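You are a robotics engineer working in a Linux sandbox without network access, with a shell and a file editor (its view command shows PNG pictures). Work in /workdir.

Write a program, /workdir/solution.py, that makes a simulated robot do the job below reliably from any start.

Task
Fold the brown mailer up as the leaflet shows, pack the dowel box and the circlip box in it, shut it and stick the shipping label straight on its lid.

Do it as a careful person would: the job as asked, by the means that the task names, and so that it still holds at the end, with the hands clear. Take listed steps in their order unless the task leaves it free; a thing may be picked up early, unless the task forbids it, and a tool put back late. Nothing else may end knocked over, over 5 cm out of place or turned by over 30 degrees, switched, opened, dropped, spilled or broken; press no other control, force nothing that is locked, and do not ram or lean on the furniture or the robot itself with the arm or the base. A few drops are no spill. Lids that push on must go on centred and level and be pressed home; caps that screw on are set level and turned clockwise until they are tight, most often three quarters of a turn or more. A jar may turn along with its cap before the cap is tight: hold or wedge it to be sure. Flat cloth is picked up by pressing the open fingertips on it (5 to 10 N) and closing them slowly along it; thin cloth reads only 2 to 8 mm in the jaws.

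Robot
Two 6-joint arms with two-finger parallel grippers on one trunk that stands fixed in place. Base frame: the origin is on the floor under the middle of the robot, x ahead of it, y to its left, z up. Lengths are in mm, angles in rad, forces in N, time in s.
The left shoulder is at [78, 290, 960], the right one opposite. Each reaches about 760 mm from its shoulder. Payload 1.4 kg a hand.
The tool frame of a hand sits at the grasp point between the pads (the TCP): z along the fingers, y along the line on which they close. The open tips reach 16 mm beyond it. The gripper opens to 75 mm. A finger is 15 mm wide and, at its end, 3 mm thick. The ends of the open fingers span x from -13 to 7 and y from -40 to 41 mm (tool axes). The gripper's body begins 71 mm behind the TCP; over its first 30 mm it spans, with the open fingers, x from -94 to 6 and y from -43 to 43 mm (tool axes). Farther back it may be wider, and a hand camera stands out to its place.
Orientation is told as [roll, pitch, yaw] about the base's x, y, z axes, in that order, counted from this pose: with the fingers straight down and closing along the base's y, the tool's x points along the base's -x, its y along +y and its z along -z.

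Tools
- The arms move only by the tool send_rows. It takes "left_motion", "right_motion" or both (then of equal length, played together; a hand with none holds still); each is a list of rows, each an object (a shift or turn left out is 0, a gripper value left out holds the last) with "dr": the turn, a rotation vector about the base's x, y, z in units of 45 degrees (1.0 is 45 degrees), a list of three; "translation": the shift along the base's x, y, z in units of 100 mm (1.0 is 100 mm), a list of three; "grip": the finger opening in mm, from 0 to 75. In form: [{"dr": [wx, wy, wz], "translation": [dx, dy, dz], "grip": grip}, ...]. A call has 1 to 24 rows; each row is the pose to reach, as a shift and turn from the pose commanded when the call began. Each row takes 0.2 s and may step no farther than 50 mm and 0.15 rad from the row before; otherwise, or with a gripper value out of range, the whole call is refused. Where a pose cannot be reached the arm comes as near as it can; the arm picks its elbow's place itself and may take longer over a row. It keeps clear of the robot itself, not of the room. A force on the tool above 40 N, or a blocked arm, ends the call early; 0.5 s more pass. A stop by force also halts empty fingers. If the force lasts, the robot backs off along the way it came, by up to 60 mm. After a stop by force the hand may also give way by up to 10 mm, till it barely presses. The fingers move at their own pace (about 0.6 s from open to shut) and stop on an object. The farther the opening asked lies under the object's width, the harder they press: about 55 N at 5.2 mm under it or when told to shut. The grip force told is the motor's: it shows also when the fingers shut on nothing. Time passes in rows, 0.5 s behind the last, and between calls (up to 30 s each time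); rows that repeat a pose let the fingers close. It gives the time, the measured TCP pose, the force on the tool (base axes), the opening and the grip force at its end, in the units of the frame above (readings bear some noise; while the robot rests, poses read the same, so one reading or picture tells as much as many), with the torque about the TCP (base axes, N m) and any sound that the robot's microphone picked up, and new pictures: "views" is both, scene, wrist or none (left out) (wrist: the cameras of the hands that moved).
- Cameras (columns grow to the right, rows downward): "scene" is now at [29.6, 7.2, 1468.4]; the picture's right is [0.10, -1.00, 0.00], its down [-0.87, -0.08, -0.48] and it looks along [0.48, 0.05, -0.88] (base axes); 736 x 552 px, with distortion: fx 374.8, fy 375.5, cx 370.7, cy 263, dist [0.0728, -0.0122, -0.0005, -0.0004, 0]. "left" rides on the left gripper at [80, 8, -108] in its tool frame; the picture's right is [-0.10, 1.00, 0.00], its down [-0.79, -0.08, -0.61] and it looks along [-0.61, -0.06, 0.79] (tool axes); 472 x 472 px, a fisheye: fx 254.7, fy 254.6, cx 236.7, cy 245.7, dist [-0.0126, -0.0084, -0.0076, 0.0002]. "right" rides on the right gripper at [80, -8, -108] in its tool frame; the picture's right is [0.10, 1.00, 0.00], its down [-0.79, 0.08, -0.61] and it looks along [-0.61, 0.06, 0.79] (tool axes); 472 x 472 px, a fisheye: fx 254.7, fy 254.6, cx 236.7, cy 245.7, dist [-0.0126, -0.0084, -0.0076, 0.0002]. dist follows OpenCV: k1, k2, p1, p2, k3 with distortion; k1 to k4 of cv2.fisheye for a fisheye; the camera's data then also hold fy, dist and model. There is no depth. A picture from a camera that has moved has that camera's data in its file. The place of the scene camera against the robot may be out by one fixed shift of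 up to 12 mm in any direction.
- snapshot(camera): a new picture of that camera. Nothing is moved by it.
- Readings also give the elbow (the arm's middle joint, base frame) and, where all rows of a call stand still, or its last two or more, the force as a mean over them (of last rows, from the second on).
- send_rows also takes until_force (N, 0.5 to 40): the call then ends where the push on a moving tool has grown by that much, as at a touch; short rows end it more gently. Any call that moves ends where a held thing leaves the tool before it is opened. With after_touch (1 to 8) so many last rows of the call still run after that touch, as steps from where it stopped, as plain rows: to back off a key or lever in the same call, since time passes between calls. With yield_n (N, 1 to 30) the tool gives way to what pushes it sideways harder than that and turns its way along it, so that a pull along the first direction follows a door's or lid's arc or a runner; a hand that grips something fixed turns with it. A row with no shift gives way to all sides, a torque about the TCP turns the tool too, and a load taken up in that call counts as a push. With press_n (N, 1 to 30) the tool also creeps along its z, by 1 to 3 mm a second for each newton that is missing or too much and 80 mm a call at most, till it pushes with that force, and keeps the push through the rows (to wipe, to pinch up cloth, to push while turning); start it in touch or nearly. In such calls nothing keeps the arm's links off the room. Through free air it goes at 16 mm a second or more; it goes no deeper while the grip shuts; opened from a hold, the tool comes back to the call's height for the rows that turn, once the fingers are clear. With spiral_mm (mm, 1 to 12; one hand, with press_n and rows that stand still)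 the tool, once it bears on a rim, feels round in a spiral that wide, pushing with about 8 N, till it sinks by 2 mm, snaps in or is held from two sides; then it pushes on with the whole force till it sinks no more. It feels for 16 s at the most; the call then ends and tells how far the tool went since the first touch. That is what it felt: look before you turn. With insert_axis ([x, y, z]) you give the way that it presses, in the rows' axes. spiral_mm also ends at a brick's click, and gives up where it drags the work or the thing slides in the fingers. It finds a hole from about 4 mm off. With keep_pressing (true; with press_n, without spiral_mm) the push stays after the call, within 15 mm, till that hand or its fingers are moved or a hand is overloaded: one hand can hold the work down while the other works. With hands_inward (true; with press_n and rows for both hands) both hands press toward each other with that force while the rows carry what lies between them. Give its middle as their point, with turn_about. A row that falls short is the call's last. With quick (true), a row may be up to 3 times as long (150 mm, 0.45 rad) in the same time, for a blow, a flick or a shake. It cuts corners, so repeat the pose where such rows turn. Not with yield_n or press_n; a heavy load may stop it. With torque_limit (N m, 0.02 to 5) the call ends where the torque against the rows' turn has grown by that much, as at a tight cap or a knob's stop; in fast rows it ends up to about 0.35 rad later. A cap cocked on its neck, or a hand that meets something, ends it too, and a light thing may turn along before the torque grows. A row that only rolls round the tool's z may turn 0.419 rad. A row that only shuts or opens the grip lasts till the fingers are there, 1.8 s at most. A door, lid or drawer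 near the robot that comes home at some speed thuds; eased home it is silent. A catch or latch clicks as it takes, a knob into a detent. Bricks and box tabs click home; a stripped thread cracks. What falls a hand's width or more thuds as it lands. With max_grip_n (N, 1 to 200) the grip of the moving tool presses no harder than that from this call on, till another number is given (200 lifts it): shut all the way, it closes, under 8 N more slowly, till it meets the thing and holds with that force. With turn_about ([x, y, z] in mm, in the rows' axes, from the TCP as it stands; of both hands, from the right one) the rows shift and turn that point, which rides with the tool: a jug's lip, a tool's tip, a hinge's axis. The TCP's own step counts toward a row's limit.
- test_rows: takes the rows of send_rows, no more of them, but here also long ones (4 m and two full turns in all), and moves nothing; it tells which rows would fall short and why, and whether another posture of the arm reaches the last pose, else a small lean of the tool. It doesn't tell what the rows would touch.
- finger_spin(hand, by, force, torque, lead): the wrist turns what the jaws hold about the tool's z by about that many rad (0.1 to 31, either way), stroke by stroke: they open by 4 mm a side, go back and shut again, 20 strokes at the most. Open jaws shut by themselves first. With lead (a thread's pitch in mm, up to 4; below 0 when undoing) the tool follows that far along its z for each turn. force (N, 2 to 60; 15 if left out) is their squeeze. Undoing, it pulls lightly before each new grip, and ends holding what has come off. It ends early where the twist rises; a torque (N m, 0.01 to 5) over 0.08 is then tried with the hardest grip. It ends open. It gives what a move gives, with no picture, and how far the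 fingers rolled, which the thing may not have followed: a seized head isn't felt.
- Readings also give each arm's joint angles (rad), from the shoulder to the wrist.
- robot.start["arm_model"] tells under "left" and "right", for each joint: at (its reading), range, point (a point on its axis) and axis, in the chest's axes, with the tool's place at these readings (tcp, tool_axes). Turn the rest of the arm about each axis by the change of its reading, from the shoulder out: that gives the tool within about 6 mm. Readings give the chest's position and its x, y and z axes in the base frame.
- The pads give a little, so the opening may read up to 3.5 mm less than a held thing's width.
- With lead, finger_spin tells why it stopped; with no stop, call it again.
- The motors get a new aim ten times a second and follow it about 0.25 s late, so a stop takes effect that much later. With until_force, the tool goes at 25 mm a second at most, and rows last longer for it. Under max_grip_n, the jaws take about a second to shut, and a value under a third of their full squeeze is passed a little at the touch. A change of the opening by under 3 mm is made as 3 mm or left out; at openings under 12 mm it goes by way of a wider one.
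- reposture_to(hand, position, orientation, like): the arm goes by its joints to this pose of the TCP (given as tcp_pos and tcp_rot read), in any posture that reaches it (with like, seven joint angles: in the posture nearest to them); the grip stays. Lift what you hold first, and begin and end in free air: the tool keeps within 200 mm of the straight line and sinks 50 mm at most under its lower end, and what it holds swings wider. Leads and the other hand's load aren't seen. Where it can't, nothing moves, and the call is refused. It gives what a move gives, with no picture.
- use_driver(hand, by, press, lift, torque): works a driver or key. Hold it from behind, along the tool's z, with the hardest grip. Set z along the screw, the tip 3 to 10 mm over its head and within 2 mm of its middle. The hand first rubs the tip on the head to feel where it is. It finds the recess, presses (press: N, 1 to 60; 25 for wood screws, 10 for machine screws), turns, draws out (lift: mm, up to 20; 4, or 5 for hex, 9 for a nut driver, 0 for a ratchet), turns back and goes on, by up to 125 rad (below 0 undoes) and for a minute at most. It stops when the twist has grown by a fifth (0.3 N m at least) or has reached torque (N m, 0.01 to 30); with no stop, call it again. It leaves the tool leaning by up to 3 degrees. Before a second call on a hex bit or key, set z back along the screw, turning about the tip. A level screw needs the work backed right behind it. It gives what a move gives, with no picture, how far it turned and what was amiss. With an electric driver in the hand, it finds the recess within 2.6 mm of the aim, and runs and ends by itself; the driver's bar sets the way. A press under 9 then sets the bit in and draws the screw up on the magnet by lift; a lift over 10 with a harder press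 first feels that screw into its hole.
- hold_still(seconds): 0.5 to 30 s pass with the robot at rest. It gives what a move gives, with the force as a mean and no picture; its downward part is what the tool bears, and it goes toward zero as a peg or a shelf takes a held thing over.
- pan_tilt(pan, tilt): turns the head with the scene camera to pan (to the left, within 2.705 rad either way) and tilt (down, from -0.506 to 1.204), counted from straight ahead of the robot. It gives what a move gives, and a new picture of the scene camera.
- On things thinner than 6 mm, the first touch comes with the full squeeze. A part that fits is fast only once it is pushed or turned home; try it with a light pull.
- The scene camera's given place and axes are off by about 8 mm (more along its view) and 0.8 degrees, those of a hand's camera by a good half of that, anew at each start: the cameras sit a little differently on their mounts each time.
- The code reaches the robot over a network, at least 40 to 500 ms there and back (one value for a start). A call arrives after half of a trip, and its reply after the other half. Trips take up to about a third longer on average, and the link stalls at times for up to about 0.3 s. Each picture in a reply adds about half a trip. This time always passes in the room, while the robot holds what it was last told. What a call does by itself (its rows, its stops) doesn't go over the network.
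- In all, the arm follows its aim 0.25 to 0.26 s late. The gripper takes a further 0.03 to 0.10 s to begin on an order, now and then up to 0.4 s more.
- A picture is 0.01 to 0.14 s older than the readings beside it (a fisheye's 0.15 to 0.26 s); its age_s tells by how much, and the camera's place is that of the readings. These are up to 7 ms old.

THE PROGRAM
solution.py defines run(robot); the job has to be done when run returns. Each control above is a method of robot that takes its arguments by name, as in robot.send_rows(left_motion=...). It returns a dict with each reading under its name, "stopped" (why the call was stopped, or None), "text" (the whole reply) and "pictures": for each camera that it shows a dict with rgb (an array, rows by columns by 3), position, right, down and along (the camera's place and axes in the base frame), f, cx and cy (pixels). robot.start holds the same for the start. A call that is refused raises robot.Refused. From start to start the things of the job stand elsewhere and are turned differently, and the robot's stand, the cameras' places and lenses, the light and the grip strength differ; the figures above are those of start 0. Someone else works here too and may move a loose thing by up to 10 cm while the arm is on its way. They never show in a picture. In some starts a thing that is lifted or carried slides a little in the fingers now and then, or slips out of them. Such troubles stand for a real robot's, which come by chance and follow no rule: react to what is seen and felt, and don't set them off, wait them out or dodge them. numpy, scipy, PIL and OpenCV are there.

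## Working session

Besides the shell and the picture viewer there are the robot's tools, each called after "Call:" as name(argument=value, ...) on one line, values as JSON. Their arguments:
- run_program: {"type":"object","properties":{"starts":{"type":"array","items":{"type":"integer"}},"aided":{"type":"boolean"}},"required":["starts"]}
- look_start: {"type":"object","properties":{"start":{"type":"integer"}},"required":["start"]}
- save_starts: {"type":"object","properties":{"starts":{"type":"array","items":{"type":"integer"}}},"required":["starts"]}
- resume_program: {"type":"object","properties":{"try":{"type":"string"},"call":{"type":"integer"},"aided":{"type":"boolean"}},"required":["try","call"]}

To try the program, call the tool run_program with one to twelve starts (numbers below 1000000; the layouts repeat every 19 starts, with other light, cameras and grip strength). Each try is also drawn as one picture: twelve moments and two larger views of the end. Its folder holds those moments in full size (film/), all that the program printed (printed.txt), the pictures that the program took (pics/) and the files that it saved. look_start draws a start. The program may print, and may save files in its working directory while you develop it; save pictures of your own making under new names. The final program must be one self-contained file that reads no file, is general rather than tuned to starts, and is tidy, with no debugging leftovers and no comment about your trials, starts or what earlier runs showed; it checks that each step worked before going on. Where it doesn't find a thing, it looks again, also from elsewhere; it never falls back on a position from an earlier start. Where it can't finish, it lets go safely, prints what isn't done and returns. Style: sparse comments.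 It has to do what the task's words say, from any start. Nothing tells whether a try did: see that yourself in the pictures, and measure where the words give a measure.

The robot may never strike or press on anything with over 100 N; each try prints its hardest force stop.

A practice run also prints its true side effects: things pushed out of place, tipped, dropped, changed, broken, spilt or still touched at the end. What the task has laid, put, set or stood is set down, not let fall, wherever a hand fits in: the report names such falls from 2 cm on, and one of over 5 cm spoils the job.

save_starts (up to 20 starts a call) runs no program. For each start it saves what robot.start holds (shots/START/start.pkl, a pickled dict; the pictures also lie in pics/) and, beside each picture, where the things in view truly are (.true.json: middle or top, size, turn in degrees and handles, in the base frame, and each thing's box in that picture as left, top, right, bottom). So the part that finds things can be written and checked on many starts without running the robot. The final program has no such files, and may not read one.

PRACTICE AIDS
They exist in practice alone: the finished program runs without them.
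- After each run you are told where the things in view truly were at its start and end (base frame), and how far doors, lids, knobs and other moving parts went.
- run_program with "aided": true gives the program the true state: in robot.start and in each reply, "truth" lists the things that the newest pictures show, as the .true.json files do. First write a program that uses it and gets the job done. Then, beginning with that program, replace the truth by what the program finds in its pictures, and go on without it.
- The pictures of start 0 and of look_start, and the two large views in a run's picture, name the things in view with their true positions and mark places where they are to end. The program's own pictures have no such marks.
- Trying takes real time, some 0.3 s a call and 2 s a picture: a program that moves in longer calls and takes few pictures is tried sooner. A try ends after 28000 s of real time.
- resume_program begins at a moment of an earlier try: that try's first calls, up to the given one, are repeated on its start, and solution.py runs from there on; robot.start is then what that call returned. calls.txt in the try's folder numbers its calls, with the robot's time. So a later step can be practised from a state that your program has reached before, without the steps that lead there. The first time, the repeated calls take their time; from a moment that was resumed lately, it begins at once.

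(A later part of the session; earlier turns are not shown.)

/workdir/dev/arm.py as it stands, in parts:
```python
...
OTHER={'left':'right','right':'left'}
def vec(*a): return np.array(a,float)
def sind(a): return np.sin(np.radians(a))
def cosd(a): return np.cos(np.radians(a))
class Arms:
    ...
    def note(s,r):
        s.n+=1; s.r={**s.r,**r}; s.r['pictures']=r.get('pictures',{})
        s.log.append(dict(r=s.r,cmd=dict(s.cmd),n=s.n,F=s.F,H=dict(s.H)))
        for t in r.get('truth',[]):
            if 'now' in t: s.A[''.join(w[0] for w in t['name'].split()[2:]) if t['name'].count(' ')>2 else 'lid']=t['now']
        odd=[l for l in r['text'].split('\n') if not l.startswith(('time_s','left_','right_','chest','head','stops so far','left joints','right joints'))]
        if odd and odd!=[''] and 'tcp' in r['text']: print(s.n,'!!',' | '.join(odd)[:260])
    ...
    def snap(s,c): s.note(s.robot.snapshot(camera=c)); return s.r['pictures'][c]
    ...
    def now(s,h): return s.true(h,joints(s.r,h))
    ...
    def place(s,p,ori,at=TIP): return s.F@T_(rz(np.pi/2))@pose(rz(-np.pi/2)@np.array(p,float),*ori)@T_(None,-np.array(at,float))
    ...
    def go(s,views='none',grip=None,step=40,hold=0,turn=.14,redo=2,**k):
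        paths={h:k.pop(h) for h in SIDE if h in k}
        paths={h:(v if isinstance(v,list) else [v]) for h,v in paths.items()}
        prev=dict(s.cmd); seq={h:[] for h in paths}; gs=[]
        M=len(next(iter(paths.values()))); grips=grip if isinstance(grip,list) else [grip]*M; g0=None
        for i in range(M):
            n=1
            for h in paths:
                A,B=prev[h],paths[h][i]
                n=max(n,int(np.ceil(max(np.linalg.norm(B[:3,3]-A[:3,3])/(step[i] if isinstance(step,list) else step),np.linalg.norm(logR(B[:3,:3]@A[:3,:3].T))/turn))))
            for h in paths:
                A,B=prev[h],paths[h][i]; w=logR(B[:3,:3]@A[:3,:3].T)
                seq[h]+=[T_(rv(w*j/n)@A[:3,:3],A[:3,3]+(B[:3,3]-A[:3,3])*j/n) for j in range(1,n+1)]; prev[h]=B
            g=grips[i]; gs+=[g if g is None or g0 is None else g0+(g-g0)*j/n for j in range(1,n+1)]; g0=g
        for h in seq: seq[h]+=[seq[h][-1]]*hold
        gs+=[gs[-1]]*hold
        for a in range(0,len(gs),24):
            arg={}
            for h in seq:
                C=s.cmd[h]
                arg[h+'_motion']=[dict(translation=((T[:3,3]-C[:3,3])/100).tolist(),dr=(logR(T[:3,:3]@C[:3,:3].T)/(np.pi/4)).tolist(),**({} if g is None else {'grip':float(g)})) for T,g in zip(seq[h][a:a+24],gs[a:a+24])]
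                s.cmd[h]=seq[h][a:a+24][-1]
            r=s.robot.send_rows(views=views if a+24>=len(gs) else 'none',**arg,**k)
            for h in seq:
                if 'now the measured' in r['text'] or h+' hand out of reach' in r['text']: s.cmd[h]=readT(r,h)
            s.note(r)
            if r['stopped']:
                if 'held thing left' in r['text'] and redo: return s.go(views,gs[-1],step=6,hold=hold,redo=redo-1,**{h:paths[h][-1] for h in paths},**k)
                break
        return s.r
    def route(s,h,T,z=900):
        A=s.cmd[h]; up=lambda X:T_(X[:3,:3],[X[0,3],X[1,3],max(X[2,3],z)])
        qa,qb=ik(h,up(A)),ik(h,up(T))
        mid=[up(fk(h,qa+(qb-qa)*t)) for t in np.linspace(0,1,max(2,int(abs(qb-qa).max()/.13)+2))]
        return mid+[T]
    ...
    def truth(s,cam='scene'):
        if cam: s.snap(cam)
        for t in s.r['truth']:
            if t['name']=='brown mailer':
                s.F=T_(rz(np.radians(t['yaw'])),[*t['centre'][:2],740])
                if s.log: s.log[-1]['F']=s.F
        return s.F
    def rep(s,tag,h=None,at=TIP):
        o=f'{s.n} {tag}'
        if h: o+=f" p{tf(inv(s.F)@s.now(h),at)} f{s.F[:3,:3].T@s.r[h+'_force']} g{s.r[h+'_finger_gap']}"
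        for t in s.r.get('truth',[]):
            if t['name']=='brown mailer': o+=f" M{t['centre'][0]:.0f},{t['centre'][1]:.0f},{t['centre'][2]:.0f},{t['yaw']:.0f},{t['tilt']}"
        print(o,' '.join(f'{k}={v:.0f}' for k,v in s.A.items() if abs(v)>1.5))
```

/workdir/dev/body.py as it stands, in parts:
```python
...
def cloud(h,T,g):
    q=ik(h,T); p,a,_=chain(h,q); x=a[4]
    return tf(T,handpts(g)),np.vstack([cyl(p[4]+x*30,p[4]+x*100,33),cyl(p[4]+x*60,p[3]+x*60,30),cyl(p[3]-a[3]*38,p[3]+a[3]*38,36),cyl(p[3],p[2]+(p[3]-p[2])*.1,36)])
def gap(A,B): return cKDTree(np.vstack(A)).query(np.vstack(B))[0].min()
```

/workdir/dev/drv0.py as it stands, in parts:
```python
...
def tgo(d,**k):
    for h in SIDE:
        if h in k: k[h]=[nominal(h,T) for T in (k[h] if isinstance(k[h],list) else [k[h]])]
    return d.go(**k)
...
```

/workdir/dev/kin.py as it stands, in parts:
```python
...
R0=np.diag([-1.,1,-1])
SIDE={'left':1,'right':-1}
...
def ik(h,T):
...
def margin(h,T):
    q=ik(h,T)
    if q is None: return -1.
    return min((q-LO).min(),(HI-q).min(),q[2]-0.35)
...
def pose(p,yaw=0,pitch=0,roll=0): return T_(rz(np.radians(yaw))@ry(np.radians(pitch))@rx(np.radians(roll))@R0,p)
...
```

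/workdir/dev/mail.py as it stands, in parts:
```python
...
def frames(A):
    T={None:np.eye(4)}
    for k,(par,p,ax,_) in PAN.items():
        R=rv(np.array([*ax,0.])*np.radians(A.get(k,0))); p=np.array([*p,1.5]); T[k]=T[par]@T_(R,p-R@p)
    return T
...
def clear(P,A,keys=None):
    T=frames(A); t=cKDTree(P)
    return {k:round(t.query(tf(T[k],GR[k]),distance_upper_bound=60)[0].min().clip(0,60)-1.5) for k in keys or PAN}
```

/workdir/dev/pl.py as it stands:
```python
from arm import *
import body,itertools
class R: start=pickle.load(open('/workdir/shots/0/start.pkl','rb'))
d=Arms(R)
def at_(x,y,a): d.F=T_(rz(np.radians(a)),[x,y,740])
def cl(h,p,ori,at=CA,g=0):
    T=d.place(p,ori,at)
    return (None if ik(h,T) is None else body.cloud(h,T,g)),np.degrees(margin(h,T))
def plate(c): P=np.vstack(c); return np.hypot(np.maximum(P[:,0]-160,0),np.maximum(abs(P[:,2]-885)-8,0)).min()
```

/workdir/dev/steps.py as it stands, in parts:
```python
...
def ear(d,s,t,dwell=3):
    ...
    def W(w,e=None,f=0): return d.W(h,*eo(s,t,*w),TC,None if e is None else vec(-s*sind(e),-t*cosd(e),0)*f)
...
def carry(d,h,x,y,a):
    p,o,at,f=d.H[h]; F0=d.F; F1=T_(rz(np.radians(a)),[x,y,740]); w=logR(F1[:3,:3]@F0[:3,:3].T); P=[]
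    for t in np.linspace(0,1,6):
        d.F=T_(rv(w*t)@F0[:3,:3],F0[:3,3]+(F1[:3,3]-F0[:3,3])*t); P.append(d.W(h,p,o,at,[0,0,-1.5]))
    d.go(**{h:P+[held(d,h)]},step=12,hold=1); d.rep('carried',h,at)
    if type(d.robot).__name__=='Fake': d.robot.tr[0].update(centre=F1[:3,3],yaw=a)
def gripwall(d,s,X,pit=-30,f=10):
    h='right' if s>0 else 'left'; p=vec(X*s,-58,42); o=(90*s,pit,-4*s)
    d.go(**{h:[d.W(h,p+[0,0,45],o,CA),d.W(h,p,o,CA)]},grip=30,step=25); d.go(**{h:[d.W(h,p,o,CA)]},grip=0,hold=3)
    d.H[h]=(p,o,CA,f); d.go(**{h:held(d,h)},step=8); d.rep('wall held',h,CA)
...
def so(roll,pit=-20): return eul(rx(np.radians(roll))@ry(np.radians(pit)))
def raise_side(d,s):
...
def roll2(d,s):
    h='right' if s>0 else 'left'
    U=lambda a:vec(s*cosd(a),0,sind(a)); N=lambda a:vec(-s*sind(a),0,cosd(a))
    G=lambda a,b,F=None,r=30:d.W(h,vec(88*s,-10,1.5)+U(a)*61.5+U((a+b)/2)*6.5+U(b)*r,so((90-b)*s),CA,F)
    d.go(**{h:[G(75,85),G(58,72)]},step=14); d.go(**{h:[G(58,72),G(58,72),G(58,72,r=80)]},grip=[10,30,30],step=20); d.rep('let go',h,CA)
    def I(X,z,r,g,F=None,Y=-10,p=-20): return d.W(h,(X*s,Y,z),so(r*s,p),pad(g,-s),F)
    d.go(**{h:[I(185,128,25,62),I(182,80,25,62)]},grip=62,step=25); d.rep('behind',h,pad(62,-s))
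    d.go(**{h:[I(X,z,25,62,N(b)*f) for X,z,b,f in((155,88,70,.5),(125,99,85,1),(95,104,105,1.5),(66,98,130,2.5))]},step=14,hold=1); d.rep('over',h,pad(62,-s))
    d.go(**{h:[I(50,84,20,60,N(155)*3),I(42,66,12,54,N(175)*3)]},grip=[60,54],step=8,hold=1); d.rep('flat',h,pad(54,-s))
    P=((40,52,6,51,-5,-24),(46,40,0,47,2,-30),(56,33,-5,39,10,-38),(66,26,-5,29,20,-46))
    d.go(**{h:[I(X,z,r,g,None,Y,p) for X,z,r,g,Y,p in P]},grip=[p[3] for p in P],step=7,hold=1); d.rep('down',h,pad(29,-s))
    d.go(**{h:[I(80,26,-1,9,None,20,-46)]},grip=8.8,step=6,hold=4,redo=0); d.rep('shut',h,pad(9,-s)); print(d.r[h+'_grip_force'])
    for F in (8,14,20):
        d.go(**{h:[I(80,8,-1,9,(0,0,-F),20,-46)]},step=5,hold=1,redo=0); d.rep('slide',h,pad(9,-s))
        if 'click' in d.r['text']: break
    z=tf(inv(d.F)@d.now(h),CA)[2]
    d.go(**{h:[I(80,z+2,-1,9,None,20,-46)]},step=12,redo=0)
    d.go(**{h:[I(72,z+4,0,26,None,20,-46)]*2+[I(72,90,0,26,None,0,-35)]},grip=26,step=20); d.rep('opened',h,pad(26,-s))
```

View /workdir/v/a.png

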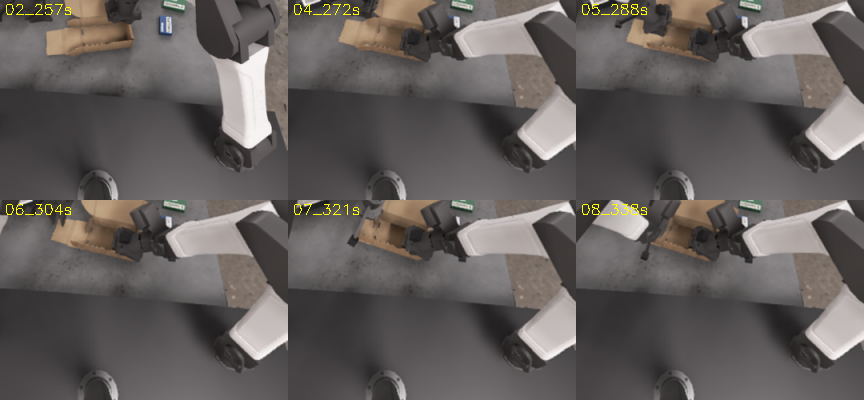

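```bash
cd /workdir
python3 - <<'E'
s=open('dev/arm.py').read()
s=s.replace("""            for h in seq:
                if 'now the measured'""","""            for h in SIDE:
                if 'now the measured'""")
s=s.replace("    def route(s,h,T","""    def resync(s,h,T):
        if type(s.robot).__name__=='Fake': return s.go(**{h:T})
        r=s.robot.reposture_to(hand=h,position=T[:3,3].tolist(),orientation=Rot.from_matrix(T[:3,:3]@R0).as_euler('xyz').tolist()); s.cmd[h]=T; s.note(r); print(r['text'][-300:],T[:3,3],r[h+'_tcp_pos'])
    def route(s,h,T""")
open('dev/arm.py','w').write(s)
s=open('dev/steps.py').read()
s=s.replace("def gripwall(d,s,X,pit=-30,f=10):","def gripwall(d,s,X,pit=-30,f=10,roll=-4):").replace("p=vec(X*s,-58,42); o=(90*s,pit,-4*s)","p=vec(X*s,-55+roll*.7,42); o=(90*s,pit,roll*s)")
open('dev/steps.py','w').write(s)
E
cat > /tmp/t.py <<'E'
import sys; sys.path.insert(0,'/workdir/dev')
from pl import *
at_(0,0,0)
print(d.place((0,0,0),(90,-38,-4),vec(0,0,0))[:3,:3].round(2))
E
python3 /tmp/t.py; python3 - <<'E'
import numpy as np
np.set_printoptions(precision=2,suppress=True)
import sys; sys.path.insert(0,'/workdir/dev')
from kin import *
print(pose([0,0,0],90,-38,-4)[:3,:3])
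E
```

```text
[[ 0.8 -0.  -0.6]
 [-0.  -1.   0.1]
 [-0.6 -0.1 -0.8]]
[[-0.   -1.    0.07]
 [-0.79  0.04  0.61]
 [-0.62 -0.05 -0.79]]
```

```bash
cd /workdir; cat > solution.py <<'E'
import sys; sys.path.insert(0,'/workdir/dev')
from steps import *
@wrap
def run(d):
    d.truth(None); d.resync('left',d.W('left',(-190,0,130),(-90,-30,0),CA))
    gripwall(d,1,48,-38,14,3); carry(d,'right',370,-10,-95); d.truth(None)
    ear(d,-1,1); d.truth(None); ear(d,-1,-1); d.truth(None); raise_side(d,-1); d.truth(None); roll2(d,-1); d.snap('scene')
E
python3 dev/dry.py 066 106
```

```text
restored 0.0 106 /workdir/runs/066_start0/cmd.pkl
DRY call 140: hands gap 19 body height 38 plate 60
0
real 18
dry ok 147 calls 63 s
```

Call:
resume_program(try="066_start0", call=106, aided=true)

```text
start 0: the program ran to its end; ended at 355 s after 41 calls; force stops 0; side effects: mb mailer front is still touched; picture: runs/070_start0/film.png
truly, at the start (base frame, mm): brown mailer middle [323.0, 43.0, 741.0], turned -91.0 degrees; dowel box middle [564.0, -256.0, 748.0], turned -102.0 degrees; brown mailer inside top [327.0, 42.0, 743.0], turned -91.0 degrees; circlip box middle [464.0, -216.0, 749.0], turned -3.0 degrees; shipping label middle [511.0, 326.0, 815.0], turned -60.0 degrees; brown mailer left outer wall middle [325.0, 162.0, 741.0], turned to -0.0 degrees (shut 90.0, open 0.0); brown mailer left wall top middle [326.0, 195.0, 741.0], turned to 0.0 degrees (shut 90.0, open 0.0); brown mailer left front ear middle [242.0, 153.0, 741.0], turned to -0.0 degrees (shut 90.0, open 0.0); brown mailer left inner wall middle [326.0, 229.0, 741.0], turned to 0.0 degrees (shut 90.0, open 0.0); brown mailer left back ear middle [408.0, 150.0, 741.0], turned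 to 0.0 degrees (shut 90.0, open 0.0); brown mailer front wall middle [239.0, 44.0, 741.0], turned to 0.0 degrees (shut 90.0, open 0.0); brown mailer back wall middle [408.0, 41.0, 741.0], turned to -0.0 degrees (shut 90.0, open 0.0); brown mailer left lid wing middle [493.0, 139.0, 741.0], turned to 0.0 degrees (shut 90.0, open 0.0); brown mailer lid middle [491.0, 40.0, 741.0], turned to -0.0 degrees (shut 90.0, open 0.0); brown mailer right front ear middle [238.0, -65.0, 741.0], turned to -0.0 degrees (shut 90.0, open 0.0); brown mailer right outer wall middle [321.0, -76.0, 741.0], turned to -0.0 degrees (shut 90.0, open 0.0)
truly, at the end (base frame, mm): brown mailer middle [387.0, -4.0, 742.0], turned -92.0 degrees; dowel box middle [564.0, -256.0, 748.0], turned -102.0 degrees; brown mailer inside top [391.0, -4.0, 743.0], turned -92.0 degrees; shipping label middle [511.0, 326.0, 815.0], turned -60.0 degrees; brown mailer left inner wall middle [390.0, 91.0, 803.0], turned to 65.0 degrees (shut 90.0, open 0.0); brown mailer right front ear middle [354.0, -88.0, 770.0], turned to 89.5 degrees (shut 90.0, open 0.0); brown mailer front wall middle [333.0, -2.0, 772.0], turned to 91.0 degrees (shut 90.0, open 0.0); brown mailer left wall top middle [391.0, 121.0, 794.0], turned to 52.2 degrees (shut 90.0, open 0.0); brown mailer right wall top middle [384.0, -89.0, 803.0], turned to 80.2 degrees (shut 90.0, open 0.0); brown mailer right inner wall middle [384.0, -85.0, 774.0], turned to 99.0 degrees (shut 90.0, open 0.0); brown mailer right outer wall middle [384.0, -92.0, 772.0], turned to 89.6 degrees (shut 90.0, open 0.0); brown mailer left front ear middle [360.0, 83.0, 771.0], turned to 87.3 degrees (shut 90.0, open 0.0); brown mailer left outer wall middle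 [390.0, 103.0, 767.0], turned to 51.9 degrees (shut 90.0, open 0.0); brown mailer left back ear middle [419.0, 81.0, 771.0], turned to 86.9 degrees (shut 90.0, open 0.0); brown mailer left lid wing middle [470.0, 92.0, 849.0], turned to -1.2 degrees (shut 90.0, open 0.0); brown mailer back wall middle [440.0, -6.0, 773.0], turned to 90.5 degrees (shut 90.0, open 0.0)
truly, parts that move: brown mailer left outer wall turns from 90 (shut) to 0 (open) degrees: -0 at the start, -0 to 90.4 on the way, 51.9 at the end; brown mailer left wall top turns from 90 (shut) to 0 (open) degrees: 0 at the start, 0 to 98.8 on the way, 52.2 at the end; brown mailer left front ear turns from 90 (shut) to 0 (open) degrees: -0 at the start, -12.7 to 149.6 on the way, 87.3 at the end; brown mailer left inner wall turns from 90 (shut) to 0 (open) degrees: 0 at the start, -0.4 to 112.5 on the way, 65 at the end; brown mailer left back ear turns from 90 (shut) to 0 (open) degrees: 0 at the start, -8.1 to 148.2 on the way, 86.9 at the end; brown mailer front wall turns from 90 (shut) to 0 (open) degrees: 0 at the start, 0 to 91.3 on the way, 91 at the end; brown mailer back wall turns from 90 (shut) to 0 (open) degrees: -0 at the start, -0 to 90.8 on the way, 90.5 at the end; brown mailer left lid wing turns from 90 (shut) to 0 (open) degrees: 0 at the start, -6.7 to 0 on the way, -1.2 at the end
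e=90 fw=91 lid=-30 bw=91 liw=3 lwt=3 lbe=85 lfe=86 low=3
129 walk p[-213.8    6.4   18. ] f[-6.4 -1.6  0.4] g36.5 M382,-6,741,-93,0 rwt=80 riw=99 row=90 rfe=90 fw=91 lid=-30 bw=91 liw=4 lwt=4 lbe=85 lfe=86
130 curl p[-175.6  -10.3   33.3] f[-1.1  0.5 -0.3] g36.0 M382,-6,741,-93,0 rwt=80 riw=99 row=90 rfe=90 fw=91 lid=-30 bw=91 liw=12 lwt=20 lbe=85 lfe=86 low=12
131 grip p[-164.5   -8.8   41.9] f[3.  0.8 0.7] g2.2 M382,-6,742,-93,0 rwt=80 riw=99 row=90 rfe=90 fw=91 lid=-30 bw=91 liw=13 lwt=21 lbe=85 lfe=86 low=20
132 up p[-130.6  -10.7   81.3] f[ 1.   0.6 -4. ] g2.2 M382,-3,742,-92,1 rwt=80 riw=99 row=90 rfe=90 fw=91 lid=-30 bw=91 liw=3 lwt=8 lbe=88 lfe=88 low=59
133 up p[-85.7 -11.1  92.3] f[-4.3  0.3 -4.5] g2.2 M382,-2,743,-92,1 rwt=80 riw=99 row=90 rfe=90 fw=91 lid=-30 bw=91 lwt=6 lbe=90 lfe=90 low=90
136 let go p[-148.7  -11.8  131.9] f[ 0.1 -0.5 -0.5] g30.0 M381,-2,743,-91,1 rwt=80 riw=99 row=90 rfe=90 fw=91 lid=-30 bw=90 liw=5 lwt=9 lbe=88 lfe=87 low=46
137 behind p[-181.7   -9.6   81.9] f[0.2 0.6 2.2] g62.2 M381,-2,742,-91,1 rwt=80 riw=99 row=90 rfe=90 fw=91 lid=-30 bw=90 liw=5 lwt=9 lbe=86 lfe=87 low=46
138 over p[-68.  -12.9  96.1] f[-2.5 -0.8  0. ] g61.9 M381,-2,742,-91,0 rwt=80 riw=99 row=90 rfe=90 fw=91 lid=-30 bw=90 liw=13 lwt=23 lbe=90 lfe=90 low=90
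139 flat p[-48.8 -13.5  62.3] f[-1.4 -0.4  1.6] g54.5 M381,-2,741,-91,0 rwt=80 riw=99 row=90 rfe=90 fw=91 lid=-30 bw=90 liw=14 lwt=81 lbe=90 lfe=90 low=90
140 down p[-63.8  17.8  32.7] f[-0.7 -2.3  3.1] g28.8 M382,-3,741,-92,0 rwt=80 riw=99 row=90 rfe=90 fw=91 lid=-30 bw=90 liw=51 lwt=99 lbe=90 lfe=90 low=90
141 shut p[-76.8  22.2  34.6] f[-2.8 -4.8  5.7] g13.9 M384,-4,741,-93,0 rwt=80 riw=99 row=90 rfe=90 fw=91 lid=-30 bw=90 liw=93 lwt=76 lbe=90 lfe=90 low=90
36.9
142 !! stopped in row 5 (left hand): the held thing left the tool; the commanded pose is now the measured one
142 slide p[-77.7  22.3  35.3] f[-0.7 -0.9  1.1] g8.4 M385,-5,742,-93,0 rwt=80 riw=99 row=90 rfe=90 fw=91 lid=-30 bw=90 liw=112 lwt=68 lbe=90 lfe=90 low=90
143 slide p[-79.9  26.3  27.1] f[-4.3 -9.8 27.9] g8.4 M391,-8,742,-93,0 rwt=80 riw=99 row=90 rfe=90 fw=91 lid=-30 bw=90 liw=112 lwt=68 lbe=90 lfe=90 low=90
144 slide p[-81.5  25.7  25.6] f[ -3.9 -11.2  32.9] g8.4 M391,-8,742,-93,0 rwt=80 riw=99 row=90 rfe=90 fw=91 lid=-30 bw=90 liw=112 lwt=68 lbe=90 lfe=90 low=90
146 opened p[-73.8  -1.4  84.8] f[-0.6 -0.3 -0.6] g26.4 M387,-4,742,-92,0 rwt=80 riw=99 row=90 rfe=90 fw=91 lid=-30 bw=90 liw=65 lwt=52 lbe=87 lfe=87 low=52
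real 190
```

```bash
cd /workdir; head -32 runs/070*/printed.txt | cut -c1-200
```

```text
restored 0.0 106 /workdir/runs/066_start0/cmd.pkl
t: [0.01, -0.01, 0.02]
right_finger_gap: 0.0
right_grip_force: 41.9
right_joint angles: [0.572, 0.716, 0.0, 1.408, 1.016, 1.368, -1.26]
right_elbow: [221.9, -195.0, 1158.9]
chest position: [0.1, 0.1, 960.0]
chest axes: [[1.0, 0.0, 0.0], [0.0, 1.0, 0.0], [0.0, 0.0, 1.0]]
head pan, tilt: [0.096, 1.07] [361.1 198.3 886.6] [360.9, 198.5, 883.7]
110 wall held p[ 50.9 -53.7  41.3] f[ 0.6 -1.1 14.1] g2.4 M403,9,741,-76,0 rwt=80 riw=99 row=90 rfe=90 fw=91 lid=-30 bw=91 lbe=-8
111 carried p[ 47.6 -42.5  42. ] f[-1.6  1.2 13.7] g2.4 M382,-7,743,-93,1 rwt=80 riw=99 row=90 rfe=90 fw=91 lid=-30 bw=91 lbe=-8 lfe=-13
112 before p[-132.1   83.1   31.6] f[-2.5 -2.3  1.6] g0.0 M382,-7,741,-93,0 rwt=80 riw=99 row=90 rfe=90 fw=89 lid=-30 bw=90 llw=-7 lbe=-8 lfe=-13
113 ear 50 p[-120.1   44.7   22.6] f[-1.   0.3  1.2] g0.0 M382,-7,741,-93,0 rwt=80 riw=99 row=90 rfe=90 fw=89 lid=-30 bw=90 lbe=28 lfe=-13
114 ear 100 p[-93.   27.2  13.2] f[-0.8  2.4 -1. ] g0.0 M382,-7,742,-93,0 rwt=80 riw=99 row=90 rfe=90 fw=89 lid=-30 bw=90 lbe=91 lfe=-13
115 ear end p[-58.   34.2  14.9] f[-0.8 -0.7  0. ] g0.0 M382,-7,742,-93,0 rwt=80 riw=99 row=90 rfe=90 fw=89 lid=-30 bw=91 lbe=148 lfe=-13
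116 dwell p[-58.   34.2  14.9] f[-1.2 -0.7  0.1] g0.0 M382,-7,742,-93,0 rwt=80 riw=99 row=90 rfe=90 fw=89 lid=-30 bw=91 lbe=148 lfe=-13
117 left M382,-7,742,-93,0 rwt=80 riw=99 row=90 rfe=90 fw=89 lid=-30 bw=91 lbe=85 lfe=-13
118 before p[-123.3  -81.5   16.8] f[ 0.5  1.4 -1.2] g0.0 M382,-7,742,-93,0 rwt=80 riw=99 row=90 rfe=90 fw=89 lid=-30 bw=91 lbe=85 lfe=-13
119 ear 50 p[-118.1  -41.6   15.5] f[-0.1 -1.   0.4] g0.0 M382,-7,742,-93,0 rwt=80 riw=99 row=90 rfe=90 fw=89 lid=-30 bw=91 lbe=85 lfe=45
120 ear 100 p[-91.3 -23.2  13.1] f[-2.1 -1.4  0.4] g0.0 M382,-7,742,-93,0 rwt=80 riw=99 row=90 rfe=90 fw=89 lid=-30 bw=91 lbe=85 lfe=96
121 ear end p[-58.7 -34.1  10.9] f[0.7 1.9 0. ] g0.0 M382,-7,742,-93,0 rwt=80 riw=99 row=90 rfe=90 fw=89 lid=-30 bw=91 lbe=85 lfe=149
122 dwell p[-58.3 -34.4  11.2] f[-0.   2.5 -1. ] g0.0 M382,-7,742,-93,0 rwt=80 riw=99 row=90 rfe=90 fw=89 lid=-30 bw=91 lbe=85 lfe=150
123 left M382,-7,742,-93,0 rwt=80 riw=99 row=90 rfe=90 fw=89 lid=-30 bw=91 lbe=85 lfe=86
128 pick p[-211.4    9.    17. ] f[-6.  -0.6  0.6] g36.5 M382,-6,741,-93,0 rwt=80 riw=99 row=90 rfe=90 fw=91 lid=-30 bw=91 liw=3 lwt=3 lbe=85 lfe=86 low=3
129 walk p[-213.8    6.4   18. ] f[-6.4 -1.6  0.4] g36.5 M382,-6,741,-93,0 rwt=80 riw=99 row=90 rfe=90 fw=91 lid=-30 bw=91 liw=4 lwt=4 lbe=85 lfe=86
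130 curl p[-175.6  -10.3   33.3] f[-1.1  0.5 -0.3] g36.0 M382,-6,741,-93,0 rwt=80 riw=99 row=90 rfe=90 fw=91 lid=-30 bw=91 liw=12 lwt=20 lbe=85 lfe=86 low=12
131 grip p[-164.5   -8.8   41.9] f[3.  0.8 0.7] g2.2 M382,-6,742,-93,0 rwt=80 riw=99 row=90 rfe=90 fw=91 lid=-30 bw=91 liw=13 lwt=21 lbe=85 lfe=86 low=20
132 up p[-130.6  -10.7   81.3] f[ 1.   0.6 -4. ] g2.2 M382,-3,742,-92,1 rwt=80 riw=99 row=90 rfe=90 fw=91 lid=-30 bw=91 liw=3 lwt=8 lbe=88 lfe=88 low=59
133 up p[-85.7 -11.1  92.3] f[-4.3  0.3 -4.5] g2.2 M382,-2,743,-92,1 rwt=80 riw=99 row=90 rfe=90 fw=91 lid=-30 bw=91 lwt=6 lbe=90 lfe=90 low=90
136 let go p[-148.7  -11.8  131.9] f[ 0.1 -0.5 -0.5] g30.0 M381,-2,743,-91,1 rwt=80 riw=99 row=90 rfe=90 fw=91 lid=-30 bw=90 liw=5 lwt=9 lbe=88 lfe=87 low=46
137 behind p[-181.7   -9.6   81.9] f[0.2 0.6 2.2] g62.2 M381,-2,742,-91,1 rwt=80 riw=99 row=90 rfe=90 fw=91 lid=-30 bw=90 liw=5 lwt=9 lbe=86 lfe=87 low=46
138 over p[-68.  -12.9  96.1] f[-2.5 -0.8  0. ] g61.9 M381,-2,742,-91,0 rwt=80 riw=99 row=90 rfe=90 fw=91 lid=-30 bw=90 liw=13 lwt=23 lbe=90 lfe=90 low=90
```

```bash
cd /workdir
python3 - <<'E'
s=open('dev/steps.py').read()
a=s.index("    d.go(**{h:[I(80,26,-1,9,None,20,-46)]},grip=8.8")
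s=s[:a]+'''    latch(d,s)
def latch(d,s):
    h='right' if s>0 else 'left'
    def I(z,F=None,X=84.75): return d.W(h,(X*s,20,z),so(-s,-46),CA,F)
    for k in range(3):
        d.go(**{h:[I(24)]},grip=0,step=6,hold=4); d.rep('squeezed',h,CA)
        d.go(**{h:[I(24)]},grip=8.8,hold=4); d.rep('eased',h,CA); print(d.r[h+'_grip_force'])
        for F in (10,16,22):
            d.go(**{h:[I(14,(0,0,-F))]},step=5,hold=1,redo=0); d.rep('slide',h,CA); print(d.r[h+'_grip_force'])
            ok='click' in d.r['text']
            if ok or d.r['stopped']: break
        z=tf(inv(d.F)@d.now(h),CA)[2]
        d.go(**{h:[I(z+2)]},step=12,redo=0)
        d.go(**{h:[I(z+4)]*2+[I(28)]},grip=20,step=20)
        if ok: break
    d.go(**{h:[d.W(h,(85*s,0,90),so(0,-35),CA)]},grip=26,step=20); d.rep('opened',h,CA)
'''
open('dev/steps.py','w').write(s)
E
cat > solution.py <<'E'
import sys; sys.path.insert(0,'/workdir/dev')
from steps import *
@wrap
def run(d):
    d.truth(None); latch(d,-1); d.snap('scene')
E
python3 dev/dry.py 070 140
```

```text
restored 0.0 140 /workdir/runs/070_start0/cmd.pkl
0
0
0
0
0
0
0
0
0
0
0
0
real 8
dry ok 163 calls 25 s
```

Call:
resume_program(try="070_start0", call=140, aided=true)

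```text
start 0: the program ran to its end; ended at 351 s after 7 calls; force stops 0; side effects: mb mailer front is still touched; picture: runs/071_start0/film.png
truly, at the start (base frame, mm): brown mailer middle [323.0, 43.0, 741.0], turned -91.0 degrees; dowel box middle [564.0, -256.0, 748.0], turned -102.0 degrees; brown mailer inside top [327.0, 42.0, 743.0], turned -91.0 degrees; circlip box middle [464.0, -216.0, 749.0], turned -3.0 degrees; shipping label middle [511.0, 326.0, 815.0], turned -60.0 degrees; brown mailer left outer wall middle [325.0, 162.0, 741.0], turned to -0.0 degrees (shut 90.0, open 0.0); brown mailer left wall top middle [326.0, 195.0, 741.0], turned to 0.0 degrees (shut 90.0, open 0.0); brown mailer left front ear middle [242.0, 153.0, 741.0], turned to -0.0 degrees (shut 90.0, open 0.0); brown mailer left inner wall middle [326.0, 229.0, 741.0], turned to 0.0 degrees (shut 90.0, open 0.0); brown mailer left back ear middle [408.0, 150.0, 741.0], turned to 0.0 degrees (shut 90.0, open 0.0); brown mailer front wall middle [239.0, 44.0, 741.0], turned to 0.0 degrees (shut 90.0, open 0.0); brown mailer back wall middle [408.0, 41.0, 741.0], turned to -0.0 degrees (shut 90.0, open 0.0); brown mailer left lid wing middle [493.0, 139.0, 741.0], turned to 0.0 degrees (shut 90.0, open 0.0); brown mailer lid middle [491.0, 40.0, 741.0], turned to -0.0 degrees (shut 90.0, open 0.0); brown mailer right front ear middle [238.0, -65.0, 741.0], turned to -0.0 degrees (shut 90.0, open 0.0); brown mailer right outer wall middle [321.0, -76.0, 741.0], turned to -0.0 degrees (shut 90.0, open 0.0)
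truly, at the end (base frame, mm): brown mailer middle [385.0, -5.0, 741.0], turned -93.0 degrees; dowel box middle [564.0, -256.0, 748.0], turned -102.0 degrees; brown mailer inside top [389.0, -5.0, 743.0], turned -93.0 degrees; shipping label middle [511.0, 326.0, 815.0], turned -60.0 degrees; brown mailer left wall top middle [389.0, 80.0, 803.0], turned to 79.9 degrees (shut 90.0, open 0.0); brown mailer right front ear middle [352.0, -88.0, 770.0], turned to 89.5 degrees (shut 90.0, open 0.0); brown mailer front wall middle [332.0, -2.0, 772.0], turned to 91.3 degrees (shut 90.0, open 0.0); brown mailer right wall top middle [381.0, -90.0, 803.0], turned to 80.2 degrees (shut 90.0, open 0.0); brown mailer right inner wall middle [381.0, -86.0, 774.0], turned to 99.0 degrees (shut 90.0, open 0.0); brown mailer right outer wall middle [381.0, -93.0, 772.0], turned to 89.6 degrees (shut 90.0, open 0.0); brown mailer left inner wall middle [389.0, 77.0, 774.0], turned to 99.3 degrees (shut 90.0, open 0.0); brown mailer left outer wall middle [389.0, 84.0, 772.0], turned to 89.6 degrees (shut 90.0, open 0.0); brown mailer left front ear middle [359.0, 82.0, 770.0], turned to 89.5 degrees (shut 90.0, open 0.0); brown mailer left back ear middle [419.0, 79.0, 770.0], turned to 89.5 degrees (shut 90.0, open 0.0); brown mailer left lid wing middle [470.0, 91.0, 848.0], turned to -1.2 degrees (shut 90.0, open 0.0); brown mailer back wall middle [439.0, -7.0, 772.0], turned to 90.5 degrees (shut 90.0, open 0.0)
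truly, parts that move: brown mailer left outer wall turns from 90 (shut) to 0 (open) degrees: -0 at the start, -0 to 90.4 on the way, 89.6 at the end; brown mailer left wall top turns from 90 (shut) to 0 (open) degrees: 0 at the start, 0 to 98.8 on the way, 79.9 at the end; brown mailer left front ear turns from 90 (shut) to 0 (open) degrees: -0 at the start, -12.7 to 149.6 on the way, 89.5 at the end; brown mailer left inner wall turns from 90 (shut) to 0 (open) degrees: 0 at the start, -0.4 to 111.5 on the way, 99.3 at the end; brown mailer left back ear turns from 90 (shut) to 0 (open) degrees: 0 at the start, -8.1 to 148.2 on the way, 89.5 at the end; brown mailer front wall turns from 90 (shut) to 0 (open) degrees: 0 at the start, 0 to 91.3 on the way, 91.3 at the end; brown mailer back wall turns from 90 (shut) to 0 (open) degrees: -0 at the start, -0 to 90.8 on the way, 90.5 at the end; brown mailer left lid wing turns from 90 (shut) to 0 (open) degrees: 0 at the start, -6.7 to 0 on the way, -1.2 at the end
restored 0.0 140 /workdir/runs/070_start0/cmd.pkl
141 squeezed p[-84.5  22.5  34.6] f[-1.3 -3.6  4.6] g8.6 M385,-5,741,-93,0 lwt=70 liw=110 low=90 lbe=90 lfe=90 rfe=90 fw=91 rwt=80 riw=99 row=90
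142 eased p[-83.7  21.3  28.3] f[-0.8 -0.4  2.2] g8.9 M385,-5,741,-93,0 lwt=68 liw=112 low=90 lbe=90 lfe=90 rfe=90 fw=91 rwt=80 riw=99 row=90 bw=90
19.4
143 !! heard: click, click
143 slide p[-85.4  21.2  24.8] f[-2.6 -6.  17.3] g9.1 M385,-5,741,-93,0 lwt=80 liw=100 low=90 lbe=90 lfe=90 rfe=90 fw=91 rwt=80 riw=99 row=90 bw=90
17.1
146 opened p[-86.1  -1.   87.9] f[-0.1 -0.6  0.5] g26.2 M385,-5,741,-93,0 lwt=80 liw=99 low=90 lbe=90 lfe=90 rfe=90 fw=91 rwt=80 riw=99 row=90 bw=90
real 31
```

```bash
cd /workdir
cat >> dev/steps.py <<'E'
import mail
BOX=dict(fw=90,bw=90,row=90,low=90,rwt=80,lwt=80,riw=99,liw=99,rfe=90,lfe=90,rbe=90,lbe=90)
def onpanel(k,A,x,y,s,p):
    z=vec(-s*sind(p),-cosd(p),0); xx=vec(s*cosd(p),-sind(p),0)
    return mail.frames({**BOX,**A})[k]@T_(np.array([xx,np.cross(z,xx),z]).T,[x,y,1.5])@T_(None,-CA)
def wingT(s,lam,om,ahead=0,back=0,w=32,u=50,p=50):
    k='rlw' if s>0 else 'llw'; T=onpanel(k,{'lid':lam,k:om},s*(78+w),115+u,s,p); R=onpanel(k,{'lid':lam,k:om+ahead},0,0,s,p)[:3,:3]
    return T_(R,tf(T,CA))@T_(None,-CA-[0,0,back])
def tuckT(s,lam,th,ahead=0,back=0,X=-12,t=24,p=35):
    T=onpanel('tf',{'lid':lam,'tf':th},s*X,219.5+t,s,p); R=onpanel('tf',{'lid':lam,'tf':th+ahead},0,0,s,p)[:3,:3]
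    return T_(R,tf(T,CA))@T_(None,-CA-[0,0,back])
E
cat > /tmp/t.py <<'E'
import sys; sys.path.insert(0,'/workdir/dev')
from pl import *
from steps import *
import mail
def chk(h,T,g,A,keys,hold=None):
    B=d.F@T; q=ik(h,B)
    if q is None: return 'unreach'
    c=body.cloud(h,B,g); P=tf(inv(d.F),np.vstack(c)); o=f'm{np.degrees(margin(h,B)):.0f} q{np.degrees(q).round()} pl{plate(c):.0f} '+' '.join(f'{k}{v}' for k,v in mail.clear(P,{**BOX,**A},keys).items() if v<15)
    if hold is not None: o+=f' gap{body.gap(c,hold):.0f}'
    return o
for M in ((385,-5,-93),(350,0,-90)):
  at_(*M); print(M)
  for s,h in((1,'right'),):
    hold,_=cl(OTHER[h],(-48*s,-53,42),(-90*s,-38,-3*s))
    for lam,om,ah,bk,g in((-30,5,25,60,50),(-30,5,25,0,50),(-25,30,0,0,3),(-25,60,0,0,3),(-25,90,0,0,3),(-25,120,0,0,3),(-25,145,0,0,3),(-25,85,0,0,20),(-25,85,0,50,20)):
        print(' wing',lam,om,chk(h,wingT(s,lam,om,ah,bk),g,{'lid':lam,'rlw':om},['lid','tf','rwt','bw'],hold))
    for lam,th,ah,bk,g in((-25,0,20,45,60),(-25,0,20,0,60),(-25,20,0,0,3),(-30,50,0,0,3),(-40,80,0,0,3),(-50,110,0,0,3),(-52,130,0,0,3),(-52,145,0,0,3),(-20,75,0,45,20)):
        print(' tuck',lam,th,chk(h,tuckT(s,lam,th,ah,bk),g,{'lid':lam,'tf':th,'rlw':85,'llw':85},['lid','rlw','llw','rwt','bw','fw'],hold))
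E
python3 /tmp/t.py
```

```text
(385, -5, -93)
 wing -30 5 m33 q[ 6. 33. 83. 55. 41. 36.] pl213  gap160
 wing -30 5 m46 q[12. 37. 88. 42. 40. 29.] pl210  gap130
 wing -25 30 m50 q[13. 29. 98. 33. 38. 27.] pl189  gap137
 wing -25 60 m64 q[ 23.  21. 107.  24.  12.  -4.] pl141  gap109
 wing -25 90 m51 q[ 33.  26.  97.  37. -14. -33.] pl133  gap64
 wing -25 120 m19 q[ 39.  45.  66.  69. -30. -66.] pl149 lid14 tf6 gap0
 wing -25 145 unreach
 wing -25 85 m55 q[ 31.  24. 100.  33. -10. -28.] pl133  gap68
 wing -25 85 m46 q[ 33.  17.  98.  42. -11. -29.] pl136  gap88
 tuck -25 0 unreach
 tuck -25 0 m12 q[28. 57. 32. 75. 32. 53.] pl230  gap39
 tuck -25 20 m16 q[29. 53. 39. 72. 32. 52.] pl234  gap55
 tuck -30 50 m60 q[34. 28. 88. 28. 17. 54.] pl260  gap6
 tuck -40 80 m58 q[ 38.  22. 110.  -3.   5.  60.] pl207  gap2
 tuck -50 110 m48 q[ 41.  28. 126. -39.  -5.  70.] pl120  gap1
 tuck -52 130 m15 q[ 44.  42. 131. -73. -11.  81.] pl59 lid13 gap1
 tuck -52 145 m-9 q[ 44.  57. 127. -97. -12.  92.] pl54 lid8 gap1
 tuck -20 75 m40 q[ 46.   5. 135. -22.  -8.  64.] pl150  gap34
(350, 0, -90)
 wing -30 5 m34 q[ 8. 29. 89. 54. 41. 37.] pl193  gap160
 wing -30 5 m48 q[14. 33. 95. 40. 40. 30.] pl188  gap130
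 wing -25 30 m50 q[ 15.  25. 105.  32.  38.  28.] pl167  gap137
 wing -25 60 m62 q[ 25.  16. 113.  23.  12.  -4.] pl116  gap109
 wing -25 90 m53 q[ 36.  21. 103.  35. -14. -33.] pl106  gap64
 wing -25 120 m22 q[ 42.  40.  75.  66. -30. -67.] pl116 lid14 tf6 gap0
 wing -25 145 unreach
 wing -25 85 m56 q[ 34.  19. 106.  32. -11. -28.] pl105  gap68
 wing -25 85 m47 q[ 36.  13. 104.  41. -11. -30.] pl112  gap83
 tuck -25 0 m12 q[28. 46. 43. 76. 33. 56.] pl248  gap66
 tuck -25 0 m22 q[31. 47. 51. 66. 32. 53.] pl239  gap40
 tuck -25 20 m23 q[32. 44. 55. 65. 32. 52.] pl242  gap55
 tuck -30 50 m62 q[37. 23. 95. 26. 17. 54.] pl234  gap9
 tuck -40 80 m59 q[ 42.  18. 116.  -5.   5.  59.] pl188  gap1
 tuck -50 110 m44 q[ 45.  24. 131. -41.  -6.  69.] pl99  gap1
 tuck -52 130 m12 q[ 48.  40. 136. -76. -12.  81.] pl32 lid13 gap1
 tuck -52 145 m-14 q[  48.   57.  132. -102.  -13.   92.] pl26 lid8 gap1
 tuck -20 75 m35 q[ 51.   0. 140. -22.  -9.  63.] pl125  gap30
```

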